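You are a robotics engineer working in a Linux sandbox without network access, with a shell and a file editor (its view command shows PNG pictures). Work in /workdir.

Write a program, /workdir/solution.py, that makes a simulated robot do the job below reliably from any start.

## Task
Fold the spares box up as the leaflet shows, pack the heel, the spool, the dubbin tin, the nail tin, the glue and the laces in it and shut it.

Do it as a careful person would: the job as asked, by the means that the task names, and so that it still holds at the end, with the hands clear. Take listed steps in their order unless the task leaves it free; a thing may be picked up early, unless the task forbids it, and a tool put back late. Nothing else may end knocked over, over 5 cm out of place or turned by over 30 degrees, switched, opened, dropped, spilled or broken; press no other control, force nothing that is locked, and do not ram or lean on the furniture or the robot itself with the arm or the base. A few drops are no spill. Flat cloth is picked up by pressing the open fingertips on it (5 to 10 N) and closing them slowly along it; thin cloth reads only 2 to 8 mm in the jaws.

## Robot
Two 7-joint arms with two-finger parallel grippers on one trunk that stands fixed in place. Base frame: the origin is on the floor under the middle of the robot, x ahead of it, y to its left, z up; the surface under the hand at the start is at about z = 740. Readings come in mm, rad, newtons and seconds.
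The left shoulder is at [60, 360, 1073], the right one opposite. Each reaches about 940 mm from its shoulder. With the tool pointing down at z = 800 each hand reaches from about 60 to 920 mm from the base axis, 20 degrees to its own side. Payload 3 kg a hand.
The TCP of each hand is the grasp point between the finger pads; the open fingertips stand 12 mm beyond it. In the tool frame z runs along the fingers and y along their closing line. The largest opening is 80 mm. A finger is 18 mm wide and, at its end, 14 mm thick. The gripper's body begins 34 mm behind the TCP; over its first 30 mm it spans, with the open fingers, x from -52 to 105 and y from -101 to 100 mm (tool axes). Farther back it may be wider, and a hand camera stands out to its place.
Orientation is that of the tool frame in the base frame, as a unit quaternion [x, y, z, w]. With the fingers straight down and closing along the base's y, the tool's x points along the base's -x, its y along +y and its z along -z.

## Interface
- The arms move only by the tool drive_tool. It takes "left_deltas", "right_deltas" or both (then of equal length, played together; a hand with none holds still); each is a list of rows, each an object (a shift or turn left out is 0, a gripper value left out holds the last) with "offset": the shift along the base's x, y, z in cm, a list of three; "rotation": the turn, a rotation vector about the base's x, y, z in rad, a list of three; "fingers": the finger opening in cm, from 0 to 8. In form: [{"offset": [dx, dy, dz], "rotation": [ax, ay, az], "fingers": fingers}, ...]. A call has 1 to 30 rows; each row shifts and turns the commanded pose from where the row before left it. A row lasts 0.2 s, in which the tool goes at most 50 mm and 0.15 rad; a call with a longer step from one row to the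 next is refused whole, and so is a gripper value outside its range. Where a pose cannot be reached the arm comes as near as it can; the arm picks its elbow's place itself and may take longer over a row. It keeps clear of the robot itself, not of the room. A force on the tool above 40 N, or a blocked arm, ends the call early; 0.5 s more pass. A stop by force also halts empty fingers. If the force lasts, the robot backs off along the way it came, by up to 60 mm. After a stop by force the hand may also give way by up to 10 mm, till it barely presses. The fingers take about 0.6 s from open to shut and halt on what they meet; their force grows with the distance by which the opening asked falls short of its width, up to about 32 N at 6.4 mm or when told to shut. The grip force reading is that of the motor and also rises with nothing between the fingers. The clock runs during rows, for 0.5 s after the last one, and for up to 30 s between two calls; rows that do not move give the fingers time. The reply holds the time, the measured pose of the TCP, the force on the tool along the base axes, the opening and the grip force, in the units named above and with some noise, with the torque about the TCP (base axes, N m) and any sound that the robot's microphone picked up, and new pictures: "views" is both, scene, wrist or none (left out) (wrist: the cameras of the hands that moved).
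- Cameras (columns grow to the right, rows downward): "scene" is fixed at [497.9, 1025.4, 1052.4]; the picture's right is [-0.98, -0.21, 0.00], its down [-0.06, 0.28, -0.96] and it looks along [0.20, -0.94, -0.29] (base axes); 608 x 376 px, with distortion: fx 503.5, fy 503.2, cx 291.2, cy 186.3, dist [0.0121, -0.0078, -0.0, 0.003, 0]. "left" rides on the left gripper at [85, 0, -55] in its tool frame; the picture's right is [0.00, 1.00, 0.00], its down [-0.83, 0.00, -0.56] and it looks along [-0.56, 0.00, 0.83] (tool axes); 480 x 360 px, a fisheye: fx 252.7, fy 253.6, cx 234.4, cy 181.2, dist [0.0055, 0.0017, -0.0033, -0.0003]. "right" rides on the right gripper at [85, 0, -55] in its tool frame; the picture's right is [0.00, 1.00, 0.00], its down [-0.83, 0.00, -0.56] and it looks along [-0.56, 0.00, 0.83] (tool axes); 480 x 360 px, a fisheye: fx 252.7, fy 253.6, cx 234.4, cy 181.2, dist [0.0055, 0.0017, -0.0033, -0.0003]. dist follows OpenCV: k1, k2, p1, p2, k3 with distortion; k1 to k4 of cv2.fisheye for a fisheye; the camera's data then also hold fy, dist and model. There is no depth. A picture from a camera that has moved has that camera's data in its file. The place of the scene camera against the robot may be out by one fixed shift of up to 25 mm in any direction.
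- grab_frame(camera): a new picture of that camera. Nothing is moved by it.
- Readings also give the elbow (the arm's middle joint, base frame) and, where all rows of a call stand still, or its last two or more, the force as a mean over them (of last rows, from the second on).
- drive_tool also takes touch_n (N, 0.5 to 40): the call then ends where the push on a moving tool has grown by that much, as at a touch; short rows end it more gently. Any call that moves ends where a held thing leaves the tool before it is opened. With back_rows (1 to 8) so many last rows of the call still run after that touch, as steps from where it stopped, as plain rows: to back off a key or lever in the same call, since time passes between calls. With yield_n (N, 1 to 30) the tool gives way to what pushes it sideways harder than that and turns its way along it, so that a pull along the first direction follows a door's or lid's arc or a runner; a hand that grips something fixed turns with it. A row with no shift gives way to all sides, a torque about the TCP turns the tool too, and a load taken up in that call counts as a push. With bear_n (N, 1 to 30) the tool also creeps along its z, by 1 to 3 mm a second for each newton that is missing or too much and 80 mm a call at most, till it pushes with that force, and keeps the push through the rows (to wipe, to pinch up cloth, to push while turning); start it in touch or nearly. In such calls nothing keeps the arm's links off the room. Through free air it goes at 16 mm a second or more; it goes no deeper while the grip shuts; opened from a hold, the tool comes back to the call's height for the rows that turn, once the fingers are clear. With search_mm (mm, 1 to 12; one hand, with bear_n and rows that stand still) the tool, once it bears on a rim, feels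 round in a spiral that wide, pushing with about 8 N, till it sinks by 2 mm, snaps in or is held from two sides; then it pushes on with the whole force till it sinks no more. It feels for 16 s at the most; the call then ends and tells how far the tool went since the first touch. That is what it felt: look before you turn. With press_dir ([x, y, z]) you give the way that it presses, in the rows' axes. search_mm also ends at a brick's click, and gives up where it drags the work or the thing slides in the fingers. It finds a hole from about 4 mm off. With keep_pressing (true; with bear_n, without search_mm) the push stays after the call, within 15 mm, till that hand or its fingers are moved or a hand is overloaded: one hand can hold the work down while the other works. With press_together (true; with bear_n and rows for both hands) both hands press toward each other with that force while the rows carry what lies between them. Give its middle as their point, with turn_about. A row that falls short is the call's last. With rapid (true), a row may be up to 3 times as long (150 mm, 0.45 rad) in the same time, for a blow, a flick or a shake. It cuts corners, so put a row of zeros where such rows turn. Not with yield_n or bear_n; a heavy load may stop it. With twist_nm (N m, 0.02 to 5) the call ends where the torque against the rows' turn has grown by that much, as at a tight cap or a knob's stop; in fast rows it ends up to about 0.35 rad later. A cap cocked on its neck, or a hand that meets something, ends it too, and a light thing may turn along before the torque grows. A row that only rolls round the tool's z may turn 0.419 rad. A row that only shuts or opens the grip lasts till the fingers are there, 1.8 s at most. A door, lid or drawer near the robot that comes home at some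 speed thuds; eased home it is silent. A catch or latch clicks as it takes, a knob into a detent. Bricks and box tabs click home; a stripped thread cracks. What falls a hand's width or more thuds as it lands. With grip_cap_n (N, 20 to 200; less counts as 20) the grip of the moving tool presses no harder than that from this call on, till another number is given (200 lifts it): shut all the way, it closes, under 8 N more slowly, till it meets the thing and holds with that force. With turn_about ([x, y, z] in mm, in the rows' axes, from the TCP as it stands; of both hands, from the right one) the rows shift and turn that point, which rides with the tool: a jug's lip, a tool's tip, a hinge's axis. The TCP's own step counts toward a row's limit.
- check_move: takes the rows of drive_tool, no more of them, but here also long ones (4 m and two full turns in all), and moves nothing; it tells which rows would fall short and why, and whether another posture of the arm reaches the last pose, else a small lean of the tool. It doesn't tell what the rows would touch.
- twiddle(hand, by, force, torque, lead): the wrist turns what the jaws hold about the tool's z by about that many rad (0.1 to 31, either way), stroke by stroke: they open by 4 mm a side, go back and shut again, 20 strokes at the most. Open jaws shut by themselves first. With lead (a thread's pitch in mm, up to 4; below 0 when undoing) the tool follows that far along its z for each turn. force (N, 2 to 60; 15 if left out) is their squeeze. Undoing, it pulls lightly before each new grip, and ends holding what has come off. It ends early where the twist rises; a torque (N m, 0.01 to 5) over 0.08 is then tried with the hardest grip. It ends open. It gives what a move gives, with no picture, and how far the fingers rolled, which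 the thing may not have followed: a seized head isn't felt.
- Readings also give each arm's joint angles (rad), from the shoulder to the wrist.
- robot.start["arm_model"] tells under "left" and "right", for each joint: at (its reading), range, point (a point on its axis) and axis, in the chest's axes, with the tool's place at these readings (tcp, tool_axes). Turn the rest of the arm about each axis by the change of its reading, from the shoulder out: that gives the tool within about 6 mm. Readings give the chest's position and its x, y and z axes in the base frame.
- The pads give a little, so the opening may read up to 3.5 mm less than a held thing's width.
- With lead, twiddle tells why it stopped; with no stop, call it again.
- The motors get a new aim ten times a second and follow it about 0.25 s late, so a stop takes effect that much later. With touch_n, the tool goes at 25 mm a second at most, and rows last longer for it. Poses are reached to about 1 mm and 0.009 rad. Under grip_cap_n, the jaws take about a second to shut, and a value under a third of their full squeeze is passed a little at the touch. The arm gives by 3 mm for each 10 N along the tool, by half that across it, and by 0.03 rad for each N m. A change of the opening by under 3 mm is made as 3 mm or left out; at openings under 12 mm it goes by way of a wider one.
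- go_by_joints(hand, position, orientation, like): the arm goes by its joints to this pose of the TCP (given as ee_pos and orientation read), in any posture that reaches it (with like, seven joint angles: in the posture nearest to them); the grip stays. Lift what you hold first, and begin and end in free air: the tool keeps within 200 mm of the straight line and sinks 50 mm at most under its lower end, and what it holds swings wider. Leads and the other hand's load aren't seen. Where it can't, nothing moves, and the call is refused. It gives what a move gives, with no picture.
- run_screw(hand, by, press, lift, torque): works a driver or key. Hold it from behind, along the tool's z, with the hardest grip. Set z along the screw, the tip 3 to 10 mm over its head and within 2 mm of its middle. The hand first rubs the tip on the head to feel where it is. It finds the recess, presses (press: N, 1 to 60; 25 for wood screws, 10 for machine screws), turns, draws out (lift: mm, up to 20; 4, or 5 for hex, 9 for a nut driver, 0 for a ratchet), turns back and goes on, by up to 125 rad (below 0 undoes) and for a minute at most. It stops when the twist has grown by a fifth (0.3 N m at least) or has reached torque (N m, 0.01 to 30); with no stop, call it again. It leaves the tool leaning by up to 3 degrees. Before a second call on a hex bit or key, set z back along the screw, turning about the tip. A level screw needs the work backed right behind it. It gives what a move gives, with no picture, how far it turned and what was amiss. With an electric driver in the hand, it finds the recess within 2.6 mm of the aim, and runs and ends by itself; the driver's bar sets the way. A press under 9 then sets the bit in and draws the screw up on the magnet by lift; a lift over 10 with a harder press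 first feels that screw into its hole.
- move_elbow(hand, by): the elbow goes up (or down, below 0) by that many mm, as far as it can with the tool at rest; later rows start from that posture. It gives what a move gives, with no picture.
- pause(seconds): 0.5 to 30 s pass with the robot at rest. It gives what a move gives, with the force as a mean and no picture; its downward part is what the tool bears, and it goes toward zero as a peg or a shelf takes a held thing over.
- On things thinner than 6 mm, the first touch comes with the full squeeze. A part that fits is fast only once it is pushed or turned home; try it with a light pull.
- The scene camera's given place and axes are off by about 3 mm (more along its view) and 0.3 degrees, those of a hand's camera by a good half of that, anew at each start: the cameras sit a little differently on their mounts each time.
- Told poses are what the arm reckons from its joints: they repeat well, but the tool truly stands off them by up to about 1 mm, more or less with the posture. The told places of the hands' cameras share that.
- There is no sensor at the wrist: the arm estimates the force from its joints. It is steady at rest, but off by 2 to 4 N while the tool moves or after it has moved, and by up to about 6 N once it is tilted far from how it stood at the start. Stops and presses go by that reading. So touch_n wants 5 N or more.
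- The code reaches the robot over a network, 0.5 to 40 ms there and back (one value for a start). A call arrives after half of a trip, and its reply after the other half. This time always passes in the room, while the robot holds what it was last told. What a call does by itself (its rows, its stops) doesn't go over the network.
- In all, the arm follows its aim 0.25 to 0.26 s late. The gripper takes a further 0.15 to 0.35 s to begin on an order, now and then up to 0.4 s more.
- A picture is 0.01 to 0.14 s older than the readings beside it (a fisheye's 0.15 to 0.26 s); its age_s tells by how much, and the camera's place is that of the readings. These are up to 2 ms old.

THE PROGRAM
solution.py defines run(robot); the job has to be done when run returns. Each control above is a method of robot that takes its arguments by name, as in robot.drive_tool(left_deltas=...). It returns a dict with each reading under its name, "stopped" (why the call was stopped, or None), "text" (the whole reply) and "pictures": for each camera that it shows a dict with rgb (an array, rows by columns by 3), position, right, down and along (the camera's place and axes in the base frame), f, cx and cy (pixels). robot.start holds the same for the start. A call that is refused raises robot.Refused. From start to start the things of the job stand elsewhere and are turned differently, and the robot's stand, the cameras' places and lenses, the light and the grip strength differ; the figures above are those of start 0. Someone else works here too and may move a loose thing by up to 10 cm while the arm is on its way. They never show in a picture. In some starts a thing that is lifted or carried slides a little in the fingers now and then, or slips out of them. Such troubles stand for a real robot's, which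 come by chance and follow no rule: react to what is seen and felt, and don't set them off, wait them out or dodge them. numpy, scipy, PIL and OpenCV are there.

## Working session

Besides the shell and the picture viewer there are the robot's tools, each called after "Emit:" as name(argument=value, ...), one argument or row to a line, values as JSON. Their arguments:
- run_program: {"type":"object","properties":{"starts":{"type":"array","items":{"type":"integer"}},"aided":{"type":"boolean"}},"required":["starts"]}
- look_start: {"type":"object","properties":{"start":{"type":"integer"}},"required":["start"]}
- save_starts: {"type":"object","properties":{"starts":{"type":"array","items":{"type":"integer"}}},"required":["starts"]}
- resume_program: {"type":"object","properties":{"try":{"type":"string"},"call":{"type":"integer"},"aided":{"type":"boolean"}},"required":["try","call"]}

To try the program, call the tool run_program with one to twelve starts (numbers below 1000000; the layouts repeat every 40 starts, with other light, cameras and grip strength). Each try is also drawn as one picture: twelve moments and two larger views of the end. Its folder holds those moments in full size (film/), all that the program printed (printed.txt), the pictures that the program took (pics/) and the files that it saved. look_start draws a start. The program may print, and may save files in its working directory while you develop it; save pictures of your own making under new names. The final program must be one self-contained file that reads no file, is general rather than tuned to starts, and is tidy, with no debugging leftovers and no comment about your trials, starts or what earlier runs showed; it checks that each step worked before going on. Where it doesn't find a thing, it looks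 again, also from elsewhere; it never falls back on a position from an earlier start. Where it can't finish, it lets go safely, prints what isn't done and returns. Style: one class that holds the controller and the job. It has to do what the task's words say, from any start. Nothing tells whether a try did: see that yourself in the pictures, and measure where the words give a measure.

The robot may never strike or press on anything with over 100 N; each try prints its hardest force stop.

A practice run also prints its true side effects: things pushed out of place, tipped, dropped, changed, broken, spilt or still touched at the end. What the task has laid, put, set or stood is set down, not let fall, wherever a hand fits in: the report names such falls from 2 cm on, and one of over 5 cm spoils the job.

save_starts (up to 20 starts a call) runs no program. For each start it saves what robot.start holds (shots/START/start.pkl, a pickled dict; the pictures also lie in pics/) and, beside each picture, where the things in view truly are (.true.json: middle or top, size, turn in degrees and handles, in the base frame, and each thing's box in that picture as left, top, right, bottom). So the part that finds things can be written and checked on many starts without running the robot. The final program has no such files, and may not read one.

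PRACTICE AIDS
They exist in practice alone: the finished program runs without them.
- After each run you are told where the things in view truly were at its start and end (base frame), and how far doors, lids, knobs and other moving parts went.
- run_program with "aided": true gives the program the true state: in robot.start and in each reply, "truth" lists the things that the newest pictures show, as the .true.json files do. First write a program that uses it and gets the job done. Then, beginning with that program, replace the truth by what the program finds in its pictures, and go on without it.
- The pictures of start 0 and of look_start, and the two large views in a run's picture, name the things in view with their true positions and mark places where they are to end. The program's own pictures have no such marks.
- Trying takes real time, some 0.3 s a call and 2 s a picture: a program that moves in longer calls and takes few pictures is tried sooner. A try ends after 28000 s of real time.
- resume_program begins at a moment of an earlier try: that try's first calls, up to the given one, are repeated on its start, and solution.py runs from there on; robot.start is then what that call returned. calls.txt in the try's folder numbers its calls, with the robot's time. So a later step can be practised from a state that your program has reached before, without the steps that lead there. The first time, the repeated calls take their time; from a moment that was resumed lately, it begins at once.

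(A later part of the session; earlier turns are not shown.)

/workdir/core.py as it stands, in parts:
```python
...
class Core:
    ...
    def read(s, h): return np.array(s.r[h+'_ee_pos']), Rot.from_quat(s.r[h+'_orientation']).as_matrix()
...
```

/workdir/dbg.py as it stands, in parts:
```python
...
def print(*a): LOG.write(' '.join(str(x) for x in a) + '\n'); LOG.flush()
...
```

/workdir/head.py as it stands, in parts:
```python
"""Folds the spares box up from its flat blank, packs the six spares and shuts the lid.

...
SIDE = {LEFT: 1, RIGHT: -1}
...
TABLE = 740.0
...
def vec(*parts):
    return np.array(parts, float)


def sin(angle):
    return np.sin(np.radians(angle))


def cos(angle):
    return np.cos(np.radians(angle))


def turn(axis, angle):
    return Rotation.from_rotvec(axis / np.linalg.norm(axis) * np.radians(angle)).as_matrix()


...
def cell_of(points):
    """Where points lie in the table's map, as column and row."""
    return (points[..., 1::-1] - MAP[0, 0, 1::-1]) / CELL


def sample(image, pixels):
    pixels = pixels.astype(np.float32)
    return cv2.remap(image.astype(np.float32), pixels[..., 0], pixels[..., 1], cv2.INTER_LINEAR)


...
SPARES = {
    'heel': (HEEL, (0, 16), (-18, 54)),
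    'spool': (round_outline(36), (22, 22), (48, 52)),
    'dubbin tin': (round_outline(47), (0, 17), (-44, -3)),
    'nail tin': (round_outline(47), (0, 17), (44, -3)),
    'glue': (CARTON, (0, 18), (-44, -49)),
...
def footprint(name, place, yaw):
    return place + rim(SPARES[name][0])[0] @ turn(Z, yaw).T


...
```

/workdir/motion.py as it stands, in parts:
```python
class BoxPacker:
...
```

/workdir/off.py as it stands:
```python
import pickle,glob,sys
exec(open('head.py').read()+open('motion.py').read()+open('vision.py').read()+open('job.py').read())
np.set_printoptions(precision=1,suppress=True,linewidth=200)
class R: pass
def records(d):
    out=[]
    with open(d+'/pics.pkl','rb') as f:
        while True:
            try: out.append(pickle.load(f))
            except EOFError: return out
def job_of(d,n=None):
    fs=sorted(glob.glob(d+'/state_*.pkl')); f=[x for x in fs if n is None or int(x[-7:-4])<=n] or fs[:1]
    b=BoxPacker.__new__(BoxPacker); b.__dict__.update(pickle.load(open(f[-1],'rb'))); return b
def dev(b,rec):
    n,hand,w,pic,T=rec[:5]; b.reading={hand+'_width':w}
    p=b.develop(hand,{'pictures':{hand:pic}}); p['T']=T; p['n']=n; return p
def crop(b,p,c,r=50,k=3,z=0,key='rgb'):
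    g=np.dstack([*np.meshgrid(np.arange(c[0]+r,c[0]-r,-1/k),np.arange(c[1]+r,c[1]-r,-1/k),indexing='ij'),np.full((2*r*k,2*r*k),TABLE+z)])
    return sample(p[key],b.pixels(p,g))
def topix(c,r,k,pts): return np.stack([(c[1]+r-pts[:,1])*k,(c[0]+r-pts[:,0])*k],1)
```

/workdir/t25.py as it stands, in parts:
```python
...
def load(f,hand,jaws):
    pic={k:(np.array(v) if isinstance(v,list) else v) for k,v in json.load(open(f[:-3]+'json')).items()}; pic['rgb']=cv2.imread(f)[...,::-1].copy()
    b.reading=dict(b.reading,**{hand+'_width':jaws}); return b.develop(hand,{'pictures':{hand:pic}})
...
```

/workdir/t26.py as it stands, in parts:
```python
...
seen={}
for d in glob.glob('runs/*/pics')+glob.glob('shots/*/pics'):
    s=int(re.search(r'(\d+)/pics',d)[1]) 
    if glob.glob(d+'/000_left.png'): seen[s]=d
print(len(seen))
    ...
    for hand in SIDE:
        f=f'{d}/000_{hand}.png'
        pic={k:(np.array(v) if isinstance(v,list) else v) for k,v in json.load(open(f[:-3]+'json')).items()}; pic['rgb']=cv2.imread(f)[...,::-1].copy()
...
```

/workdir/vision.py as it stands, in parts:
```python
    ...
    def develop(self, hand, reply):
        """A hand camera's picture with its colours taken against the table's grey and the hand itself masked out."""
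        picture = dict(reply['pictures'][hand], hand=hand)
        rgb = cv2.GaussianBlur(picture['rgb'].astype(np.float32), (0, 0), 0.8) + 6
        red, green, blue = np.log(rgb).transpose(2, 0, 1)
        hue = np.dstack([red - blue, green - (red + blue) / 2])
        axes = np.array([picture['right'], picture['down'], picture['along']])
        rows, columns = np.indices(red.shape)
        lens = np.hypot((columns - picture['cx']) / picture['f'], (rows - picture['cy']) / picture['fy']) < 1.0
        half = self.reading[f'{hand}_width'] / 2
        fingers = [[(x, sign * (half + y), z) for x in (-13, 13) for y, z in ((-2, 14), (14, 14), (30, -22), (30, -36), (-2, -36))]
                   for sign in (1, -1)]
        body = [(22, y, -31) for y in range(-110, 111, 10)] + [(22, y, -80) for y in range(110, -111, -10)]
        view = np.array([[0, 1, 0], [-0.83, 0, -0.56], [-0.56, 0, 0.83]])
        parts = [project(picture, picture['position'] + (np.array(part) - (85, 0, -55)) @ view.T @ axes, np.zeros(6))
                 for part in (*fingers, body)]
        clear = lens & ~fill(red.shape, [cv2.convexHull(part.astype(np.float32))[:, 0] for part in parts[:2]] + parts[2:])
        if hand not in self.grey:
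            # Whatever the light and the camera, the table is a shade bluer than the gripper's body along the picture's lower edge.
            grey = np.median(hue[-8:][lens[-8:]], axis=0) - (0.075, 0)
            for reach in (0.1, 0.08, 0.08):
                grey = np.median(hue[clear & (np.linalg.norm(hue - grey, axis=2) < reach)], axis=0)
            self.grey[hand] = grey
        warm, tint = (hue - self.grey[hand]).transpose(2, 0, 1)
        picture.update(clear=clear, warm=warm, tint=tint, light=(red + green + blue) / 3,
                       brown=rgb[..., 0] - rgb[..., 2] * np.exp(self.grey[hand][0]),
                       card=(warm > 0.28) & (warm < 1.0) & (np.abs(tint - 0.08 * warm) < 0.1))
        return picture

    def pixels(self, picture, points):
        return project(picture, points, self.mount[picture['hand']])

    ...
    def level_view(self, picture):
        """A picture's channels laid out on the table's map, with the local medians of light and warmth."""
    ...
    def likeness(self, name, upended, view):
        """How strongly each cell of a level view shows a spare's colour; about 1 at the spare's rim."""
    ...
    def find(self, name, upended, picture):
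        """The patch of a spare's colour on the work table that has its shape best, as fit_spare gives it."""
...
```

View /tmp/a.png

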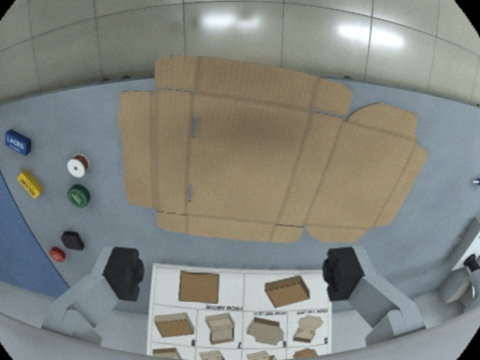

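```bash
cd /workdir && cat > t27.py <<'E'
exec(open('off.py').read())
import json,re
from multiprocessing import Pool
np.set_printoptions(precision=2)
seen={}
for d in glob.glob('runs/*/pics')+glob.glob('shots/*/pics'):
    if glob.glob(d+'/000_left.png'): seen[int(re.search(r'(\d+)/pics',d)[1])]=d
def truth(s):
    T={}
    for f in glob.glob(f'shots/{s%40}/pics/*.true.json'):
        j=json.load(open(f)); 
        for t in (j if isinstance(j,list) else j.get('things',j.get('truth'))): T[t['name']]=t
    return T
def one(s):
    d=seen[s]; T=truth(s); out=[]
    b=BoxPacker.__new__(BoxPacker); b.grey={}; b.mount={h:np.zeros(6) for h in SIDE}; b.table_edge=250; b.leaflet=np.float32([(2000,0),(2001,0),(2001,1)])
    for hand in SIDE:
        f=f'{d}/000_{hand}.png'
        pic={k:(np.array(v) if isinstance(v,list) else v) for k,v in json.load(open(f[:-3]+'json')).items()}; pic['rgb']=cv2.imread(f)[...,::-1].copy()
        b.reading={hand+'_width':80}; p=b.develop(hand,{'pictures':{hand:pic}}); view=b.level_view(p)
        bx=T['spares box']; c=np.array(bx['centre']); g=np.array([c+turn(Z,bx['yaw'])@vec(u,v,0) for u in range(-100,101,10) for v in range(-190,290,10)])
        px=b.pixels(p,g)[None]; ok=sample(p['clear'],px)[0]>0.9
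        if ok.sum()>100: out.append((s,hand,'card',np.mean(sample(p['card'],px)[0][ok]),*np.percentile(sample(p['warm'],px)[0][ok],[5,95]),*np.percentile(sample(p['tint']-0.08*p['warm'],px)[0][ok],[2,98])))
        for name in SPARES:
            c=np.array(T[name]['centre']); ring=c+np.array([(45*cos(a),45*sin(a),0) for a in range(0,360,30)])
            if sample(p['clear'],b.pixels(p,ring)[None]).min()<0.9 or np.linalg.norm(c-p['position'])>420: continue
            share,place,yaw=b.find(name,False,p); err=np.linalg.norm((place-c)[:2]) if place is not None else 999
            L=sample(b.likeness(name,False,view),cell_of(p['position']+(footprint(name,c,T[name]['yaw'])*0.7+0.3*c+8*Z-p['position'])*((p['position'][2]-TABLE)/(p['position'][2]-c[2]-8)))[None])
            out.append((s,hand,name,share,err,np.median(L)))
    return out
with Pool(8) as P: O=sum(P.map(one,sorted(seen)),[])
C=np.array([o[3:] for o in O if o[2]=='card']); print('card',len(C)); print(np.percentile(C,[0,2,50,98,100],axis=0).T)
for name in SPARES:
    A=np.array([o[3:] for o in O if o[2]==name]); print(name,len(A),'share',np.percentile(A[:,0],[50,90,98,100]),'err',np.percentile(A[:,1],[50,98]),'like',np.percentile(A[:,2],[0,2,50]))
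print([(o[0],o[1][0],o[2],round(o[3],2),round(o[4]),round(float(o[5]),1)) for o in O if o[2]!='card' and (o[3]>0.2 or o[4]>12)])
E
time python3 t27.py
```

```text
card 265
[[ 0.92  0.97  1.    1.    1.  ]
 [-0.18  0.42  0.46  0.47  0.48]
 [ 0.48  0.49  0.5   0.52  0.78]
 [-0.31 -0.16 -0.01 -0.    0.  ]
 [ 0.    0.    0.01  0.09  0.25]]
heel 36 share [0.06 0.08 0.09 0.09] err [2.97 8.44] like [1.81 1.87 2.42]
spool 69 share [0.03 0.04 0.05 0.05] err [2.25 5.8 ] like [2.14 2.16 2.49]
dubbin tin 68 share [0.08 0.1  0.11 0.13] err [2.1  4.39] like [1.35 1.47 2.16]
nail tin 59 share [0.06 0.08 0.1  0.1 ] err [2.3  5.54] like [2.09 2.18 2.68]
glue 69 share [0.06 0.09 0.1  0.1 ] err [2.51 5.42] like [0.2  0.23 1.22]
laces 84 share [0.05 0.06 0.07 0.07] err [2.19 5.98] like [0.26 0.29 0.73]
[]
real	0m22.130s
user	0m38.943s
sys	0m4.443s
```

```bash
cd /workdir && cat build.sh && ./build.sh && wc -l solution.py && diff solution.py old83/sol084.py; python -c "import ast;ast.parse(open('solution.py').read())"
```

```text
#!/bin/sh
# build.sh [extra.py ...] : solution.py = parts (+ practice files)
cat head.py motion.py vision.py job.py "$@" > solution.py && python3 -m py_compile solution.py && wc -l solution.py
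1381 solution.py
1381 solution.py
523c523
<         lens = np.hypot((columns - picture['cx']) / picture['f'], (rows - picture['cy']) / picture['fy']) < 1.0
---
>         clear = np.hypot((columns - picture['cx']) / picture['f'], (rows - picture['cy']) / picture['fy']) < 1.0
531c531
<         clear = lens & ~fill(red.shape, [cv2.convexHull(part.astype(np.float32))[:, 0] for part in parts[:2]] + parts[2:])
---
>         clear &= ~fill(red.shape, [cv2.convexHull(part.astype(np.float32))[:, 0] for part in parts[:2]] + parts[2:])
533,535c533,534
<             # Whatever the light and the camera, the table is a shade bluer than the gripper's body along the picture's lower edge.
<             grey = np.median(hue[-8:][lens[-8:]], axis=0) - (0.075, 0)
<             for reach in (0.1, 0.08, 0.08):
---
>             grey = vec(-0.1, 0.02)
>             for reach in (0.2, 0.16, 0.12, 0.08, 0.08):
```

```bash
cd /workdir && cat solution.py | sed -n 1,420p
```

```text
"""Folds the spares box up from its flat blank, packs the six spares and shuts the lid.

Lengths are in mm, angles in degrees. Most poses are given in the box's frame: its origin lies on the
table under the middle of the bottom, u runs away from the robot, v toward the lid and z up.
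"""
from contextlib import suppress
from itertools import product

import cv2
import numpy as np
from scipy.spatial.transform import Rotation

LEFT, RIGHT = 'left', 'right'
SIDE = {LEFT: 1, RIGHT: -1}
U, V, Z = np.eye(3)
TABLE = 740.0
CARD = 3.0
TIP = 12 * Z
FINGER = 8.5
SHOULDER = {hand: np.array([60.0, 360.0 * side, 1073.0]) for hand, side in SIDE.items()}
UNDER_SHOULDER = SHOULDER[RIGHT] * (1, 1, 0) + TABLE * Z
REACH = 785.0
WRIST, WRIST_OFFSET, WRIST_RANGE = 210.0, 88.0, (207.0, 714.0)
HAND_HULL = np.array([(x, y, -34) for x in (-20, 20) for y in range(-100, 101, 10)]
                     + [(x, y, -115) for x in (-20, 20) for y in (-101, -50, 50, 101)]
                     + [(x, y, z) for x, z in ((95, -48), (110, -77), (-52, -45), (-36, -45)) for y in (-15, 0, 15)]
                     + [(50, 0, -140), (-50, 0, -140), (0, 90, -140), (0, -50, -140)])


def vec(*parts):
    return np.array(parts, float)


def sin(angle):
    return np.sin(np.radians(angle))


def cos(angle):
    return np.cos(np.radians(angle))


def turn(axis, angle):
    return Rotation.from_rotvec(axis / np.linalg.norm(axis) * np.radians(angle)).as_matrix()


def both_halves(half):
    return half + [(-u, v) for u, v in reversed(half)]


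def blank_panels():
    """The blank as it lies flat: for each panel its parent, a point of its crease, the way it points, its outline."""
    tabs = [(105.5, -197.3), (78, -197.3), (75, -200.3), (45, -200.3), (42, -197.3)]
    panels = {
        'bottom': (None, (0, 0), None, both_halves([(111.5, 86.5), (111.5, -86.5)])),
        'front wall': ('bottom', (0, -86.5), -V, both_halves([(111, -86.5), (111, -139.5)])),
        'wall top': ('front wall', (0, -139.5), -V, both_halves([(109, -139.5), (109, -146.5)])),
        'inner wall': ('wall top', (0, -146.5), -V, both_halves([(108, -146.5)] + tabs)),
        'back wall': ('bottom', (0, 86.5), V, both_halves([(111, 86.5), (111, 139.5)])),
        'lid': ('back wall', (0, 139.5), V, both_halves([(107, 139.5), (107, 303)])),
        'flap': ('lid', (0, 303), V, both_halves([(101.5, 303), (90.5, 347.6)])),
    }
    wing = [(107, 145), (121, 151), (133, 163), (144, 178), (151.5, 197), (151.5, 279.5), (107, 296)]
    ear = [(114.5, 83.3), (162.2, 83.3), (162.2, 123), (152.5, 143), (114.5, 143)]
    side = [(111.5, -84), (164.2, -84), (164.2, 84), (111.5, 84)]
    for name, su in (('near', -1), ('far', 1)):
        panels[f'{name} wing'] = ('lid', (su * 107, 0), su * U, [(su * u, v) for u, v in wing])
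        panels[f'{name} side'] = ('bottom', (su * 111.5, 0), su * U, [(su * u, v) for u, v in side])
        for end, sv in (('front', -1), ('back', 1)):
            panels[f'{name} {end} ear'] = (f'{name} side', (0, sv * 83.3), sv * V, [(su * u, sv * v) for u, v in ear])
    return panels


def rim(outline, spacing=9.0):
    """Points along an outline, its corners among them, and the outward normal at each (zero at a corner)."""
    corners = np.array(outline, float)
    following = np.roll(corners, -1, axis=0)
    winding = np.sign(np.sum(corners[:, 0] * following[:, 1] - corners[:, 1] * following[:, 0]))
    points, normals = [], []
    for a, b in zip(corners, following):
        length = np.linalg.norm(b - a)
        count = int(np.ceil(length / spacing))
        for i in range(count):
            points.append([*(a + (b - a) * i / count), 0])
            normals.append(np.cross([*(b - a), 0], Z) * winding / length * (i > 0))
    return np.array(points), np.array(normals)


PANELS = blank_panels()
RIMS = {name: rim(panel[3]) for name, panel in PANELS.items()}
RIM_ENDS = np.cumsum([len(points) for points, _ in RIMS.values()])[:-1]


def folded(shape):
    """The rims of the folded blank in the base frame: the under face, the upper face and the outward normals."""
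    placing, under, upper, normals = {}, [], [], []
    for name, (parent, crease, out, _) in PANELS.items():
        if parent is None:
            axes, origin = turn(Z, shape['yaw']), vec(shape['x'], shape['y'], TABLE)
        else:
            axes, origin = placing[parent]
            hinge, bend = vec(*crease, CARD / 2), turn(vec(out[1], -out[0], 0), shape[name])
            axes, origin = axes @ bend, origin + axes @ (hinge - bend @ hinge)
        placing[name] = axes, origin
        under.append(origin + RIMS[name][0] @ axes.T)
        upper.append(under[-1] + CARD * axes[:, 2])
        normals.append(RIMS[name][1] @ axes.T)
    return np.vstack(under), np.vstack(upper), np.vstack(normals)


def project(picture, points, mount):
    """Pixels of base-frame points in a hand camera's fisheye picture; mount is the camera's shift and turn."""
    axes = np.array([picture['right'], picture['down'], picture['along']])
    seen = ((points - picture['position']) @ axes.T - mount[:3]) @ Rotation.from_rotvec(np.radians(mount[3:])).as_matrix()
    radius = np.hypot(seen[..., 0], seen[..., 1]) + 1e-9
    angle = np.arctan2(radius, seen[..., 2])
    scale = angle * np.polyval([*picture['dist'][::-1], 1], np.minimum(angle ** 2, 2)) / radius
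    return seen[..., :2] * scale[..., None] * (picture['f'], picture['fy']) + (picture['cx'], picture['cy'])


def fill(size, polygons):
    mask = np.zeros(size, np.uint8)
    for polygon in polygons:
        cv2.fillPoly(mask, [np.round(polygon * 8).astype(np.int32)], 1, shift=3)
    return mask > 0


def distance_from(mask):
    """For each cell of the table's map, how far the nearest cell of a mask is."""
    return np.minimum(cv2.distanceTransform((~mask).astype(np.uint8), cv2.DIST_L2, 5), 500) * CELL


def gaps_to(outlines):
    """For each cell of the table's map, how far outside all outlines it is; below zero inside one."""
    mask = fill(MAP.shape[:2], map(cell_of, outlines))
    return distance_from(mask) - distance_from(~mask)


def cell_of(points):
    """Where points lie in the table's map, as column and row."""
    return (points[..., 1::-1] - MAP[0, 0, 1::-1]) / CELL


def sample(image, pixels):
    pixels = pixels.astype(np.float32)
    return cv2.remap(image.astype(np.float32), pixels[..., 0], pixels[..., 1], cv2.INTER_LINEAR)


def descend(cost, start, steps, halvings):
    """Pattern search over the entries of start that steps names; gives the least cost and where it is."""
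    best, least = dict(start), cost(start)
    for level in range(halvings + 1):
        improved = True
        while improved:
            improved = False
            for key, step in steps.items():
                for sign in (1, -1):
                    while True:
                        trial = {**best, key: best[key] + sign * step / 2 ** level}
                        value = cost(trial)
                        if value >= least:
                            break
                        best, least, improved = trial, value, True
    return least, best


CREASES = [name for name in PANELS if name != 'bottom']
TRAY = {'front wall': 90, 'wall top': 88, 'inner wall': 91, 'near side': 89, 'far side': 89,
        'near front ear': 90, 'far front ear': 90, 'near back ear': 93, 'far back ear': 93}
SPRUNG = {'front wall': 47, 'wall top': 45, 'inner wall': 54, 'near side': 58, 'far side': 58}
CELL = 2.0
MAP = np.dstack([*np.meshgrid(np.arange(240, 1100, CELL), np.arange(-600, 760, CELL), indexing='ij'), np.full((430, 680), TABLE)])


def round_outline(diameter):
    return [(diameter / 2 * cos(angle), diameter / 2 * sin(angle)) for angle in range(0, 360, 20)]


# For each spare, in the order of packing: its outline, the heights between which its colour shows, and its place in the box.
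CARTON = [(15, 30), (-15, 30), (-15, -30), (15, -30)]
HEEL = [(26.5, 25), (-7, 25), (-17, 21.5), (-24, 14), (-26.5, 5), (-26.5, -5), (-24, -14), (-17, -21.5), (-7, -25), (26.5, -25)]
SPARES = {
    'heel': (HEEL, (0, 16), (-18, 54)),
    'spool': (round_outline(36), (22, 22), (48, 52)),
    'dubbin tin': (round_outline(47), (0, 17), (-44, -3)),
    'nail tin': (round_outline(47), (0, 17), (44, -3)),
    'glue': (CARTON, (0, 18), (-44, -49)),
    'laces': (CARTON, (0, 18), (44, -49)),
}
THREAD = round_outline(31), (2.5, 19.5)
BEFORE_TRAY, OVER_WALL = -138.0, 36.0


def half_size(name):
    return np.max(SPARES[name][0], axis=0)


def coloured_part(name, upended):
    """The corners of what shows of a spare that lies flat, or that has tumbled about its y onto its edge."""
    outline, heights = THREAD if upended and name == 'spool' else SPARES[name][:2]
    corners = np.array([(x, y, z) for x, y in outline for z in heights], float)
    return corners @ turn(V, -90) + (-np.mean(heights), 0, half_size(name)[0]) if upended else corners


def footprint(name, place, yaw):
    return place + rim(SPARES[name][0])[0] @ turn(Z, yaw).T


def is_round(name):
    return len(SPARES[name][0]) > len(HEEL)


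def grip_height(name, upended=False):
    return half_size(name)[0] + 6 if upended else SPARES[name][1][1] / 2 + 11.5


def fingertips(width):
    """The outlines, in the tool's frame, of the fingertips that stand open around a spare."""
    return [TIP + rim([(x, sign * (width / 2 + y)) for x, y in ((-9, 8), (9, 8), (9, 21), (-9, 21))])[0] for sign in (1, -1)]


def hand_room(obstacles, places, axes, width):
    """For each place, the least gap between the obstacles and the right hand that stands open there around a spare."""
    knuckles = [(x, sign * (width / 2 + 34), -24) for x in (-10, 10) for sign in (1, -1)]
    points = np.vstack([*fingertips(width), knuckles, HAND_HULL]) @ axes.T
    heights = points[:, 2] + places[0, 2] - TABLE
    gaps = [sample(gaps, cell_of(places[:, None] + (points - slope * heights[:, None] * U)[heights < top]).clip(0)).min(axis=1)
            for gaps, top, slope in obstacles]
    return np.minimum(np.min(gaps, axis=0), 5 * heights.min())


def hand_range(places, axes):
    """For each place, by how much the right arm's wrist is inside the range that it covers with ease."""
    distance = np.linalg.norm((places - WRIST * axes[:, 2] - UNDER_SHOULDER)[:, :2], axis=1)
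    return np.minimum(distance - 320, REACH + 5 - distance)


def posture(yaw, lean=0, toward=U):
    """Fingers down. At yaw 0 the jaws close along v and the camera faces the robot; the hand's top leans toward."""
    return turn(np.cross(Z, toward), lean) @ turn(Z, yaw) @ np.diag([-1.0, 1.0, -1.0])


def within_reach(hand, place, axes):
    """The tool's axes at a base-frame place, leant as little as it takes for the arm to get there."""
    for lean in sorted(range(-20, 21), key=abs):
        leant = turn(np.cross(Z, place - SHOULDER[hand]), lean) @ axes
        x, y, z = (place - SHOULDER[hand]) @ leant
        if WRIST_RANGE[0] < np.hypot(z - WRIST, np.hypot(x, y) - WRIST_OFFSET) < WRIST_RANGE[1]:
            return leant
    return axes


def at(point, axes, part=TIP):
    """The tool's pose that puts a part of the hand at a point."""
    return point - axes @ part, axes


def arc(crease, out, angle, radius, under=0.0):
    """A point of a panel that pointed along out and is folded up by angle, so far under its middle plane."""
    return crease + (out * cos(angle) + Z * sin(angle)) * radius + (out * sin(angle) - Z * cos(angle)) * under


def pad(point, out, opening):
    """The pose with the outer pad's lower edge at a point, tilted just enough for that edge to bite."""
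    return at(point, posture(0, 4.2, out), TIP + posture(0).T @ out * opening / 2)


def flank(point, out, yaw, lean):
    """The pose with the inner flank of the shut fingertips at a point, the hand leaning out."""
    return at(point, posture(yaw, lean, out), TIP - posture(yaw).T @ out * FINGER)


def wedge(crease, out, length, yaw, angle, lean, reach):
    """The pose in which the fingers' flank carries a panel at an angle, their tips reaching so far past its edge."""
    if angle + lean >= 90:
        return flank(arc(crease, out, angle, length - reach, CARD / 2), out, yaw, lean)
    return flank(arc(crease, out, angle, length, CARD / 2) - (out * sin(lean) + Z * cos(lean)) * reach, out, yaw, lean)


def shifted(pose, shift):
    return pose[0] + shift, pose[1]


EAR, WALL, LID, TUCK = 59.7, 53.0, 163.5, 44.5
BACK_CREASE = vec(0, 86.5, 1.5)
LID_CREASE = BACK_CREASE + WALL * Z


def under_lid(back, lid, lean, reach):
    """The left hand's pose that carries the lid's end while the back wall and the lid are folded by these angles."""
    return wedge(arc(BACK_CREASE, V, back, WALL), V, LID, -90, back + lid, lean, reach)


def on_lid(gape, radius, yaw, lean, opening=0):
    """The left hand's pose and opening with a fingertip on the lid, which gapes by that angle."""
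    axes = posture(yaw, lean, V)
    across = (-opening / 2 - 11, -opening / 2) if yaw == 0 else (-11, 11)
    corners = [axes @ vec(x, y, TIP[2]) for x in (-FINGER, FINGER) for y in across]
    lowest = min(corners, key=lambda corner: corner @ (V * sin(gape) + Z * cos(gape)))
    return (arc(LID_CREASE, V, 180 - gape, radius, CARD / 2) - lowest) * (0, 1, 1), axes, opening


def astride(gape, play=1.0):
    """As on_lid, with the other finger behind the back wall, so that the box can't be pushed away."""
    poses = [on_lid(gape, 60, 0, np.interp(gape, (0, 28), (28, 42)), opening) for opening in np.arange(30, 80.1, 0.5)]
    return min(poses, key=lambda pose: abs((pose[0] + pose[1] @ (TIP + V * pose[2] / 2))[1] - 88 - play))


def on_flap(gape, angle, radius=30):
    """The right hand's pose with its fingertips on the flap's outside."""
    return flank(arc(arc(LID_CREASE, V, 180 - gape, LID), V, 180 - gape + angle, radius, CARD / 2), -V, 90, 25)


class BoxPacker:
    def __init__(self, robot):
        self.robot = robot
        self.reading = robot.start
        self.origin, self.axes = TABLE * Z, np.eye(3)
        self.aim = {hand: self.measured(hand) for hand in SIDE}
        self.pressing = set()
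        self.pinches = {}
        self.clicks = 0
        self.grey = {}
        self.mount = {hand: np.zeros(6) for hand in SIDE}
        self.shape = None
        self.settled = set()
        self.places = {}
        self.fallen, self.upended = set(), set()
        self.holding = None
        self.table_edge = self.leaflet = self.clutter = None

    # Moving

    def measured(self, hand):
        return np.array(self.reading[f'{hand}_ee_pos']), Rotation.from_quat(self.reading[f'{hand}_orientation']).as_matrix()

    def to_base(self, pose):
        return self.origin + self.axes @ pose[0], self.axes @ pose[1]

    def to_box(self, pose):
        return self.axes.T @ (pose[0] - self.origin), self.axes.T @ pose[1]

    def pose(self, hand):
        return self.to_box(self.aim[hand])

    def force(self, hand):
        return self.axes.T @ self.reading[f'{hand}_ft_force']

    def opening(self, hand):
        return self.reading[f'{hand}_width']

    def missed(self, hand):
        """By how much the hand is off its aim, beyond what the arm gives under its load."""
        (place, axes), (aimed, aimed_axes) = self.measured(hand), self.aim[hand]
        off = np.linalg.norm(place - aimed) + 80 * Rotation.from_matrix(axes @ aimed_axes.T).magnitude()
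        return off - 0.7 * np.linalg.norm(self.force(hand))

    def cut_up(self, stations, pace, swing):
        """Cuts the way through stations into rows. Either gives each hand a base-frame place, axes and an opening or None."""
        rows, last = [], dict(self.aim)
        for station in stations:
            legs = {hand: (place - last[hand][0],
                           Rotation.from_matrix(within_reach(hand, place, axes) @ last[hand][1].T).as_rotvec(), jaws)
                    for hand, (place, axes, jaws) in station.items()}
            count = max(1, *(int(np.ceil(max(np.linalg.norm(shift) / pace, np.linalg.norm(spin) / swing)))
                             for shift, spin, _ in legs.values()))
            rows += [{hand: (last[hand][0] + shift * share, Rotation.from_rotvec(spin * share).as_matrix() @ last[hand][1], jaws)
                      for hand, (shift, spin, jaws) in legs.items()} for share in np.arange(1, count + 1) / count]
            last = rows[-1]
        return rows

    def drive(self, ways, pace=45.0, swing=0.14, jaws=None, rest=0, **options):
        """Takes each hand through its poses, at pace mm and swing rad a row. Tells whether a touch ended the move.

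        A pose is a place and axes in the box's frame, and may add an opening of its own.
        """
        stations = [{hand: (*self.to_base(pose), (*pose, jaws)[2]) for hand, pose in zip(ways, poses)}
                    for poses in zip(*ways.values())]
        rows = self.cut_up(stations, pace, swing)
        still = all(np.allclose(rows[-1][hand][0], self.aim[hand][0]) for hand in ways)
        rows += rows[-1:] * rest
        while rows:
            deltas = {f'{hand}_deltas': [] for hand in ways}
            for row in rows[:30]:
                for hand, (place, axes, opening) in row.items():
                    delta = {'offset': list((place - self.aim[hand][0]) / 10),
                             'rotation': list(Rotation.from_matrix(axes @ self.aim[hand][1].T).as_rotvec())}
                    if opening is not None:
                        delta['fingers'] = opening / 10
                    deltas[f'{hand}_deltas'].append(delta)
                    self.aim[hand] = place, axes
            self.reading = self.robot.drive_tool(**deltas, **options)
            self.clicks += (self.reading.get('heard') or '').count('click')
            stop = self.reading['stopped']
            missed = {hand: self.missed(hand) for hand in set(ways) - self.pressing if not still}
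            self.aim.update({hand: self.measured(hand) for hand in ways if stop or 'bear_n' in options or missed.get(hand, 0) > 4})
            if not stop:
                if max(missed.values(), default=0) > 14:
                    raise RuntimeError(f'the {max(missed, key=missed.get)} hand fell short of its pose')
                rows = rows[30:]
            elif 'touch_n' in options and 'the force on the tool' in stop:
                return True
            elif 'left the tool' in stop and self.holding:
                raise RuntimeError(self.note_slip())
            elif 'left the tool' in stop and not set(self.pinches) & set(ways):
                rows = self.cut_up(rows[int(stop.split('row ')[1].split()[0]):], pace, swing)
            else:
                raise RuntimeError(stop)
        return False

    def note_slip(self):
        """Takes the held spare to have fallen under the hand, and says so."""
        name, self.holding = self.holding[0], None
        self.places[name] = self.measured(RIGHT)[0] * (1, 1, 0) + TABLE * Z, 0
        self.fallen.add(name)
        return f'the {name} slipped out'

    def move(self, hand, *poses, **options):
        return self.drive({hand: poses}, **options)

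    def shift(self, hand, shift, **options):
```

Emit:
run_program(
  starts=[226,500,232,233,234,235,236,237,238,239,240,241],
)

```text
start 226: the program ran to its end; ended at 838 s after 416 calls; force stops 0; side effects: none; picture: runs/087_start226/film.png
truly, at the start (base frame, mm): spares box middle [590.0, 222.0, 741.0], turned 25.0 degrees; heel middle [816.0, -10.0, 748.0], turned -87.0 degrees; spares box inside top [589.0, 224.0, 743.0], turned 25.0 degrees; spool middle [556.0, -157.0, 751.0], turned 5.0 degrees; dubbin tin middle [577.0, -54.0, 748.0], turned -130.0 degrees; nail tin middle [735.0, -14.0, 748.0], turned -12.0 degrees; glue middle [693.0, -164.0, 749.0], turned 177.0 degrees; laces middle [468.0, -58.0, 749.0], turned -113.0 degrees; spares box right side middle [715.0, 281.0, 741.0], turned to 0.0 degrees (shut 90.0, open 0.0); spares box front wall middle [638.0, 120.0, 741.0], turned to -0.0 degrees (shut 90.0, open 0.0); spares box right front ear middle [763.0, 179.0, 741.0], turned to -0.0 degrees (shut 90.0, open 0.0); spares box back wall middle [542.0, 325.0, 741.0], turned to -0.0 degrees (shut 90.0, open 0.0); suede eraser middle [562.0, -482.0, 757.0], turned -90.0 degrees; spares box wall top middle [651.0, 93.0, 741.0], turned to -0.0 degrees (shut 90.0, open 0.0); spares box right back ear middle [667.0, 383.0, 741.0], turned to 0.0 degrees (shut 90.0, open 0.0); spares box inner wall middle [663.0, 66.0, 741.0], turned to -0.0 degrees (shut 90.0, open 0.0)
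truly, at the end (base frame, mm): spares box wall top middle [565.0, -85.0, 795.0], turned to 85.1 degrees (shut 90.0, open 0.0); spares box front wall middle [565.0, -88.0, 768.0], turned to 89.5 degrees (shut 90.0, open 0.0); spares box inner wall middle [565.0, -81.0, 769.0], turned to 94.1 degrees (shut 90.0, open 0.0); spares box lid middle [565.0, 6.0, 792.0], turned to 94.2 degrees (shut 90.0, open 0.0); spares box left side middle [453.0, -1.0, 768.0], turned to 89.6 degrees (shut 90.0, open 0.0); spares box right side middle [677.0, -1.0, 768.0], turned to 89.6 degrees (shut 90.0, open 0.0); spares box back wall middle [565.0, 87.0, 768.0], turned to 87.8 degrees (shut 90.0, open 0.0); suede eraser middle [562.0, -482.0, 757.0], turned -90.0 degrees; cream jar middle [472.0, -497.0, 763.0], turned -90.0 degrees; leaflet middle [931.0, 307.0, 873.0], turned -89.0 degrees
truly, parts that move: spares box right side turns from 90 (shut) to 0 (open) degrees: 0 at the start, -0.1 to 92 on the way, 89.6 at the end; spares box front wall turns from 90 (shut) to 0 (open) degrees: -0 at the start, -0 to 90.5 on the way, 89.5 at the end; spares box right front ear turns from 90 (shut) to 0 (open) degrees: -0 at the start, -0 to 166.3 on the way, 89.6 at the end; spares box back wall turns from 90 (shut) to 0 (open) degrees: -0 at the start, -0.7 to 90.6 on the way, 87.8 at the end; spares box wall top turns from 90 (shut) to 0 (open) degrees: -0 at the start, -0 to 98.5 on the way, 85.1 at the end; spares box right back ear turns from 90 (shut) to 0 (open) degrees: 0 at the start, 0 to 165.2 on the way, 89.8 at the end; spares box inner wall turns from 90 (shut) to 0 (open) degrees: -0 at the start, -0 to 112.5 on the way, 94.1 at the end; spares box left back ear turns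 from 90 (shut) to 0 (open) degrees: 0 at the start, 0 to 164.2 on the way, 89.8 at the end
The box is folded, packed and shut.

start 500: the program ran to its end; ended at 823 s after 405 calls; force stops 0; side effects: none; picture: runs/087_start500/film.png
truly, at the start (base frame, mm): spares box middle [645.0, 107.0, 741.0], turned -8.0 degrees; heel middle [835.0, -292.0, 748.0], turned 89.0 degrees; spares box inside top [645.0, 109.0, 743.0], turned -8.0 degrees; spool middle [630.0, -179.0, 751.0], turned 96.0 degrees; dubbin tin middle [699.0, -207.0, 748.0], turned -157.0 degrees; nail tin middle [899.0, -376.0, 748.0], turned 111.0 degrees; glue middle [671.0, -334.0, 749.0], turned -151.0 degrees; laces middle [574.0, -322.0, 749.0], turned 61.0 degrees; spares box left side middle [508.0, 127.0, 741.0], turned to 0.0 degrees (shut 90.0, open 0.0); spares box left front ear middle [492.0, 16.0, 741.0], turned to -0.0 degrees (shut 90.0, open 0.0); spares box left back ear middle [525.0, 239.0, 741.0], turned to 0.0 degrees (shut 90.0, open 0.0); spares box front wall middle [628.0, -5.0, 741.0], turned to -0.0 degrees (shut 90.0, open 0.0); spares box wall top middle [624.0, -34.0, 741.0], turned to -0.0 degrees (shut 90.0, open 0.0); spares box inner wall middle [620.0, -63.0, 741.0], turned to -0.0 degrees (shut 90.0, open 0.0); spares box back wall middle [661.0, 219.0, 741.0], turned to -0.0 degrees (shut 90.0, open 0.0); spares box left lid wing middle [551.0, 348.0, 741.0], turned to 0.0 degrees (shut 90.0, open 0.0)
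truly, at the end (base frame, mm): spares box middle [631.0, 2.0, 741.0], turned 0.0 degrees; spares box wall top middle [631.0, -81.0, 795.0], turned to 84.3 degrees (shut 90.0, open 0.0); spares box front wall middle [631.0, -84.0, 768.0], turned to 89.5 degrees (shut 90.0, open 0.0); spares box inner wall middle [631.0, -77.0, 769.0], turned to 94.9 degrees (shut 90.0, open 0.0); spares box lid middle [631.0, 9.0, 792.0], turned to 93.9 degrees (shut 90.0, open 0.0); spares box left side middle [519.0, 2.0, 768.0], turned to 89.5 degrees (shut 90.0, open 0.0); spares box right side middle [743.0, 3.0, 768.0], turned to 89.5 degrees (shut 90.0, open 0.0); spares box back wall middle [631.0, 90.0, 768.0], turned to 87.7 degrees (shut 90.0, open 0.0)
truly, parts that move: spares box left side turns from 90 (shut) to 0 (open) degrees: 0 at the start, -1.3 to 92 on the way, 89.5 at the end; spares box left front ear turns from 90 (shut) to 0 (open) degrees: -0 at the start, -0.1 to 166.1 on the way, 89.6 at the end; spares box left back ear turns from 90 (shut) to 0 (open) degrees: 0 at the start, 0 to 165.4 on the way, 89.7 at the end; spares box front wall turns from 90 (shut) to 0 (open) degrees: -0 at the start, -0 to 90.5 on the way, 89.5 at the end; spares box wall top turns from 90 (shut) to 0 (open) degrees: -0 at the start, -0 to 98.5 on the way, 84.3 at the end; spares box inner wall turns from 90 (shut) to 0 (open) degrees: -0 at the start, -0 to 108.9 on the way, 94.9 at the end; spares box back wall turns from 90 (shut) to 0 (open) degrees: -0 at the start, -0.6 to 90.6 on the way, 87.7 at the end; spares box left lid wing turns from 90 (shut) to 0 (open) degrees: 0 at the start, 0 to 165.4 on the way, 95 at the end
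The box is folded, packed and shut.

start 232: the program ran to its end; ended at 890 s after 450 calls; force stops 0; side effects: none; picture: runs/087_start232/film.png
truly, at the start (base frame, mm): spares box middle [637.0, 309.0, 742.0], turned -23.0 degrees; heel middle [692.0, -114.0, 748.0], turned -62.0 degrees; spares box inside top [638.0, 311.0, 743.0], turned -23.0 degrees; spool middle [752.0, 38.0, 751.0], turned -125.0 degrees; dubbin tin middle [732.0, -202.0, 748.0], turned 97.0 degrees; nail tin middle [530.0, 46.0, 748.0], turned -95.0 degrees; glue middle [793.0, -74.0, 749.0], turned -122.0 degrees; laces middle [573.0, -47.0, 749.0], turned -19.0 degrees; spares box left side middle [510.0, 363.0, 742.0], turned to -0.0 degrees (shut 90.0, open 0.0); spares box left front ear middle [466.0, 260.0, 742.0], turned to -0.0 degrees (shut 90.0, open 0.0); spares box left back ear middle [554.0, 467.0, 742.0], turned to -0.0 degrees (shut 90.0, open 0.0); spares box front wall middle [592.0, 205.0, 742.0], turned to 0.0 degrees (shut 90.0, open 0.0); spares box wall top middle [581.0, 177.0, 742.0], turned to -0.0 degrees (shut 90.0, open 0.0); spares box back wall middle [682.0, 413.0, 742.0], turned to -0.1 degrees (shut 90.0, open 0.0); spares box inner wall middle [569.0, 150.0, 742.0], turned to 0.0 degrees (shut 90.0, open 0.0); spares box left lid wing middle [608.0, 566.0, 742.0], turned to 0.0 degrees (shut 90.0, open 0.0)
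truly, at the end (base frame, mm): spares box wall top middle [583.0, -83.0, 795.0], turned to 85.5 degrees (shut 90.0, open 0.0); spares box front wall middle [583.0, -87.0, 768.0], turned to 89.5 degrees (shut 90.0, open 0.0); spares box inner wall middle [583.0, -79.0, 769.0], turned to 93.8 degrees (shut 90.0, open 0.0); spares box lid middle [584.0, 7.0, 792.0], turned to 94.2 degrees (shut 90.0, open 0.0); spares box left side middle [472.0, 1.0, 768.0], turned to 89.6 degrees (shut 90.0, open 0.0); spares box right side middle [695.0, 0.0, 768.0], turned to 89.6 degrees (shut 90.0, open 0.0); spares box back wall middle [584.0, 88.0, 768.0], turned to 87.8 degrees (shut 90.0, open 0.0); suede eraser middle [612.0, -482.0, 757.0], turned -90.0 degrees; cream jar middle [522.0, -497.0, 763.0], turned -90.0 degrees; leaflet middle [962.0, 314.0, 873.0], turned -100.0 degrees
truly, parts that move: spares box left side turns from 90 (shut) to 0 (open) degrees: -0 at the start, -0.7 to 91.5 on the way, 89.6 at the end; spares box left front ear turns from 90 (shut) to 0 (open) degrees: -0 at the start, -0.2 to 164.7 on the way, 89.6 at the end; spares box left back ear turns from 90 (shut) to 0 (open) degrees: -0 at the start, -0 to 164.6 on the way, 89.8 at the end; spares box front wall turns from 90 (shut) to 0 (open) degrees: 0 at the start, 0 to 90.5 on the way, 89.5 at the end; spares box wall top turns from 90 (shut) to 0 (open) degrees: -0 at the start, -0 to 98.3 on the way, 85.5 at the end; spares box back wall turns from 90 (shut) to 0 (open) degrees: -0.1 at the start, -1.4 to 90.6 on the way, 87.8 at the end; spares box inner wall turns from 90 (shut) to 0 (open) degrees: 0 at the start, 0 to 110.8 on the way, 93.8 at the end; spares box left lid wing turns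 from 90 (shut) to 0 (open) degrees: 0 at the start, 0 to 164.2 on the way, 94.4 at the end
The box is folded, packed and shut.

start 233: the program ran to its end; ended at 885 s after 446 calls; force stops 0; side effects: none; picture: runs/087_start233/film.png
truly, at the start (base frame, mm): spares box middle [515.0, 254.0, 741.0], turned 22.0 degrees; heel middle [732.0, -119.0, 748.0], turned -96.0 degrees; spares box inside top [515.0, 256.0, 743.0], turned 22.0 degrees; spool middle [410.0, -225.0, 751.0], turned 27.0 degrees; dubbin tin middle [408.0, -36.0, 748.0], turned -145.0 degrees; nail tin middle [552.0, -18.0, 748.0], turned -46.0 degrees; glue middle [597.0, -96.0, 749.0], turned 172.0 degrees; laces middle [488.0, -142.0, 749.0], turned -60.0 degrees; spares box right side middle [644.0, 306.0, 741.0], turned to 0.0 degrees (shut 90.0, open 0.0); spares box back wall middle [473.0, 359.0, 741.0], turned to -0.0 degrees (shut 90.0, open 0.0); spares box right back ear middle [602.0, 410.0, 741.0], turned to 0.0 degrees (shut 90.0, open 0.0); spares box front wall middle [558.0, 149.0, 741.0], turned to -0.0 degrees (shut 90.0, open 0.0); spares box right front ear middle [685.0, 201.0, 741.0], turned to -0.0 degrees (shut 90.0, open 0.0); spares box wall top middle [569.0, 121.0, 741.0], turned to -0.0 degrees (shut 90.0, open 0.0); spares box inner wall middle [580.0, 94.0, 741.0], turned to -0.0 degrees (shut 90.0, open 0.0); spares box left side middle [387.0, 203.0, 741.0], turned to 0.0 degrees (shut 90.0, open 0.0)
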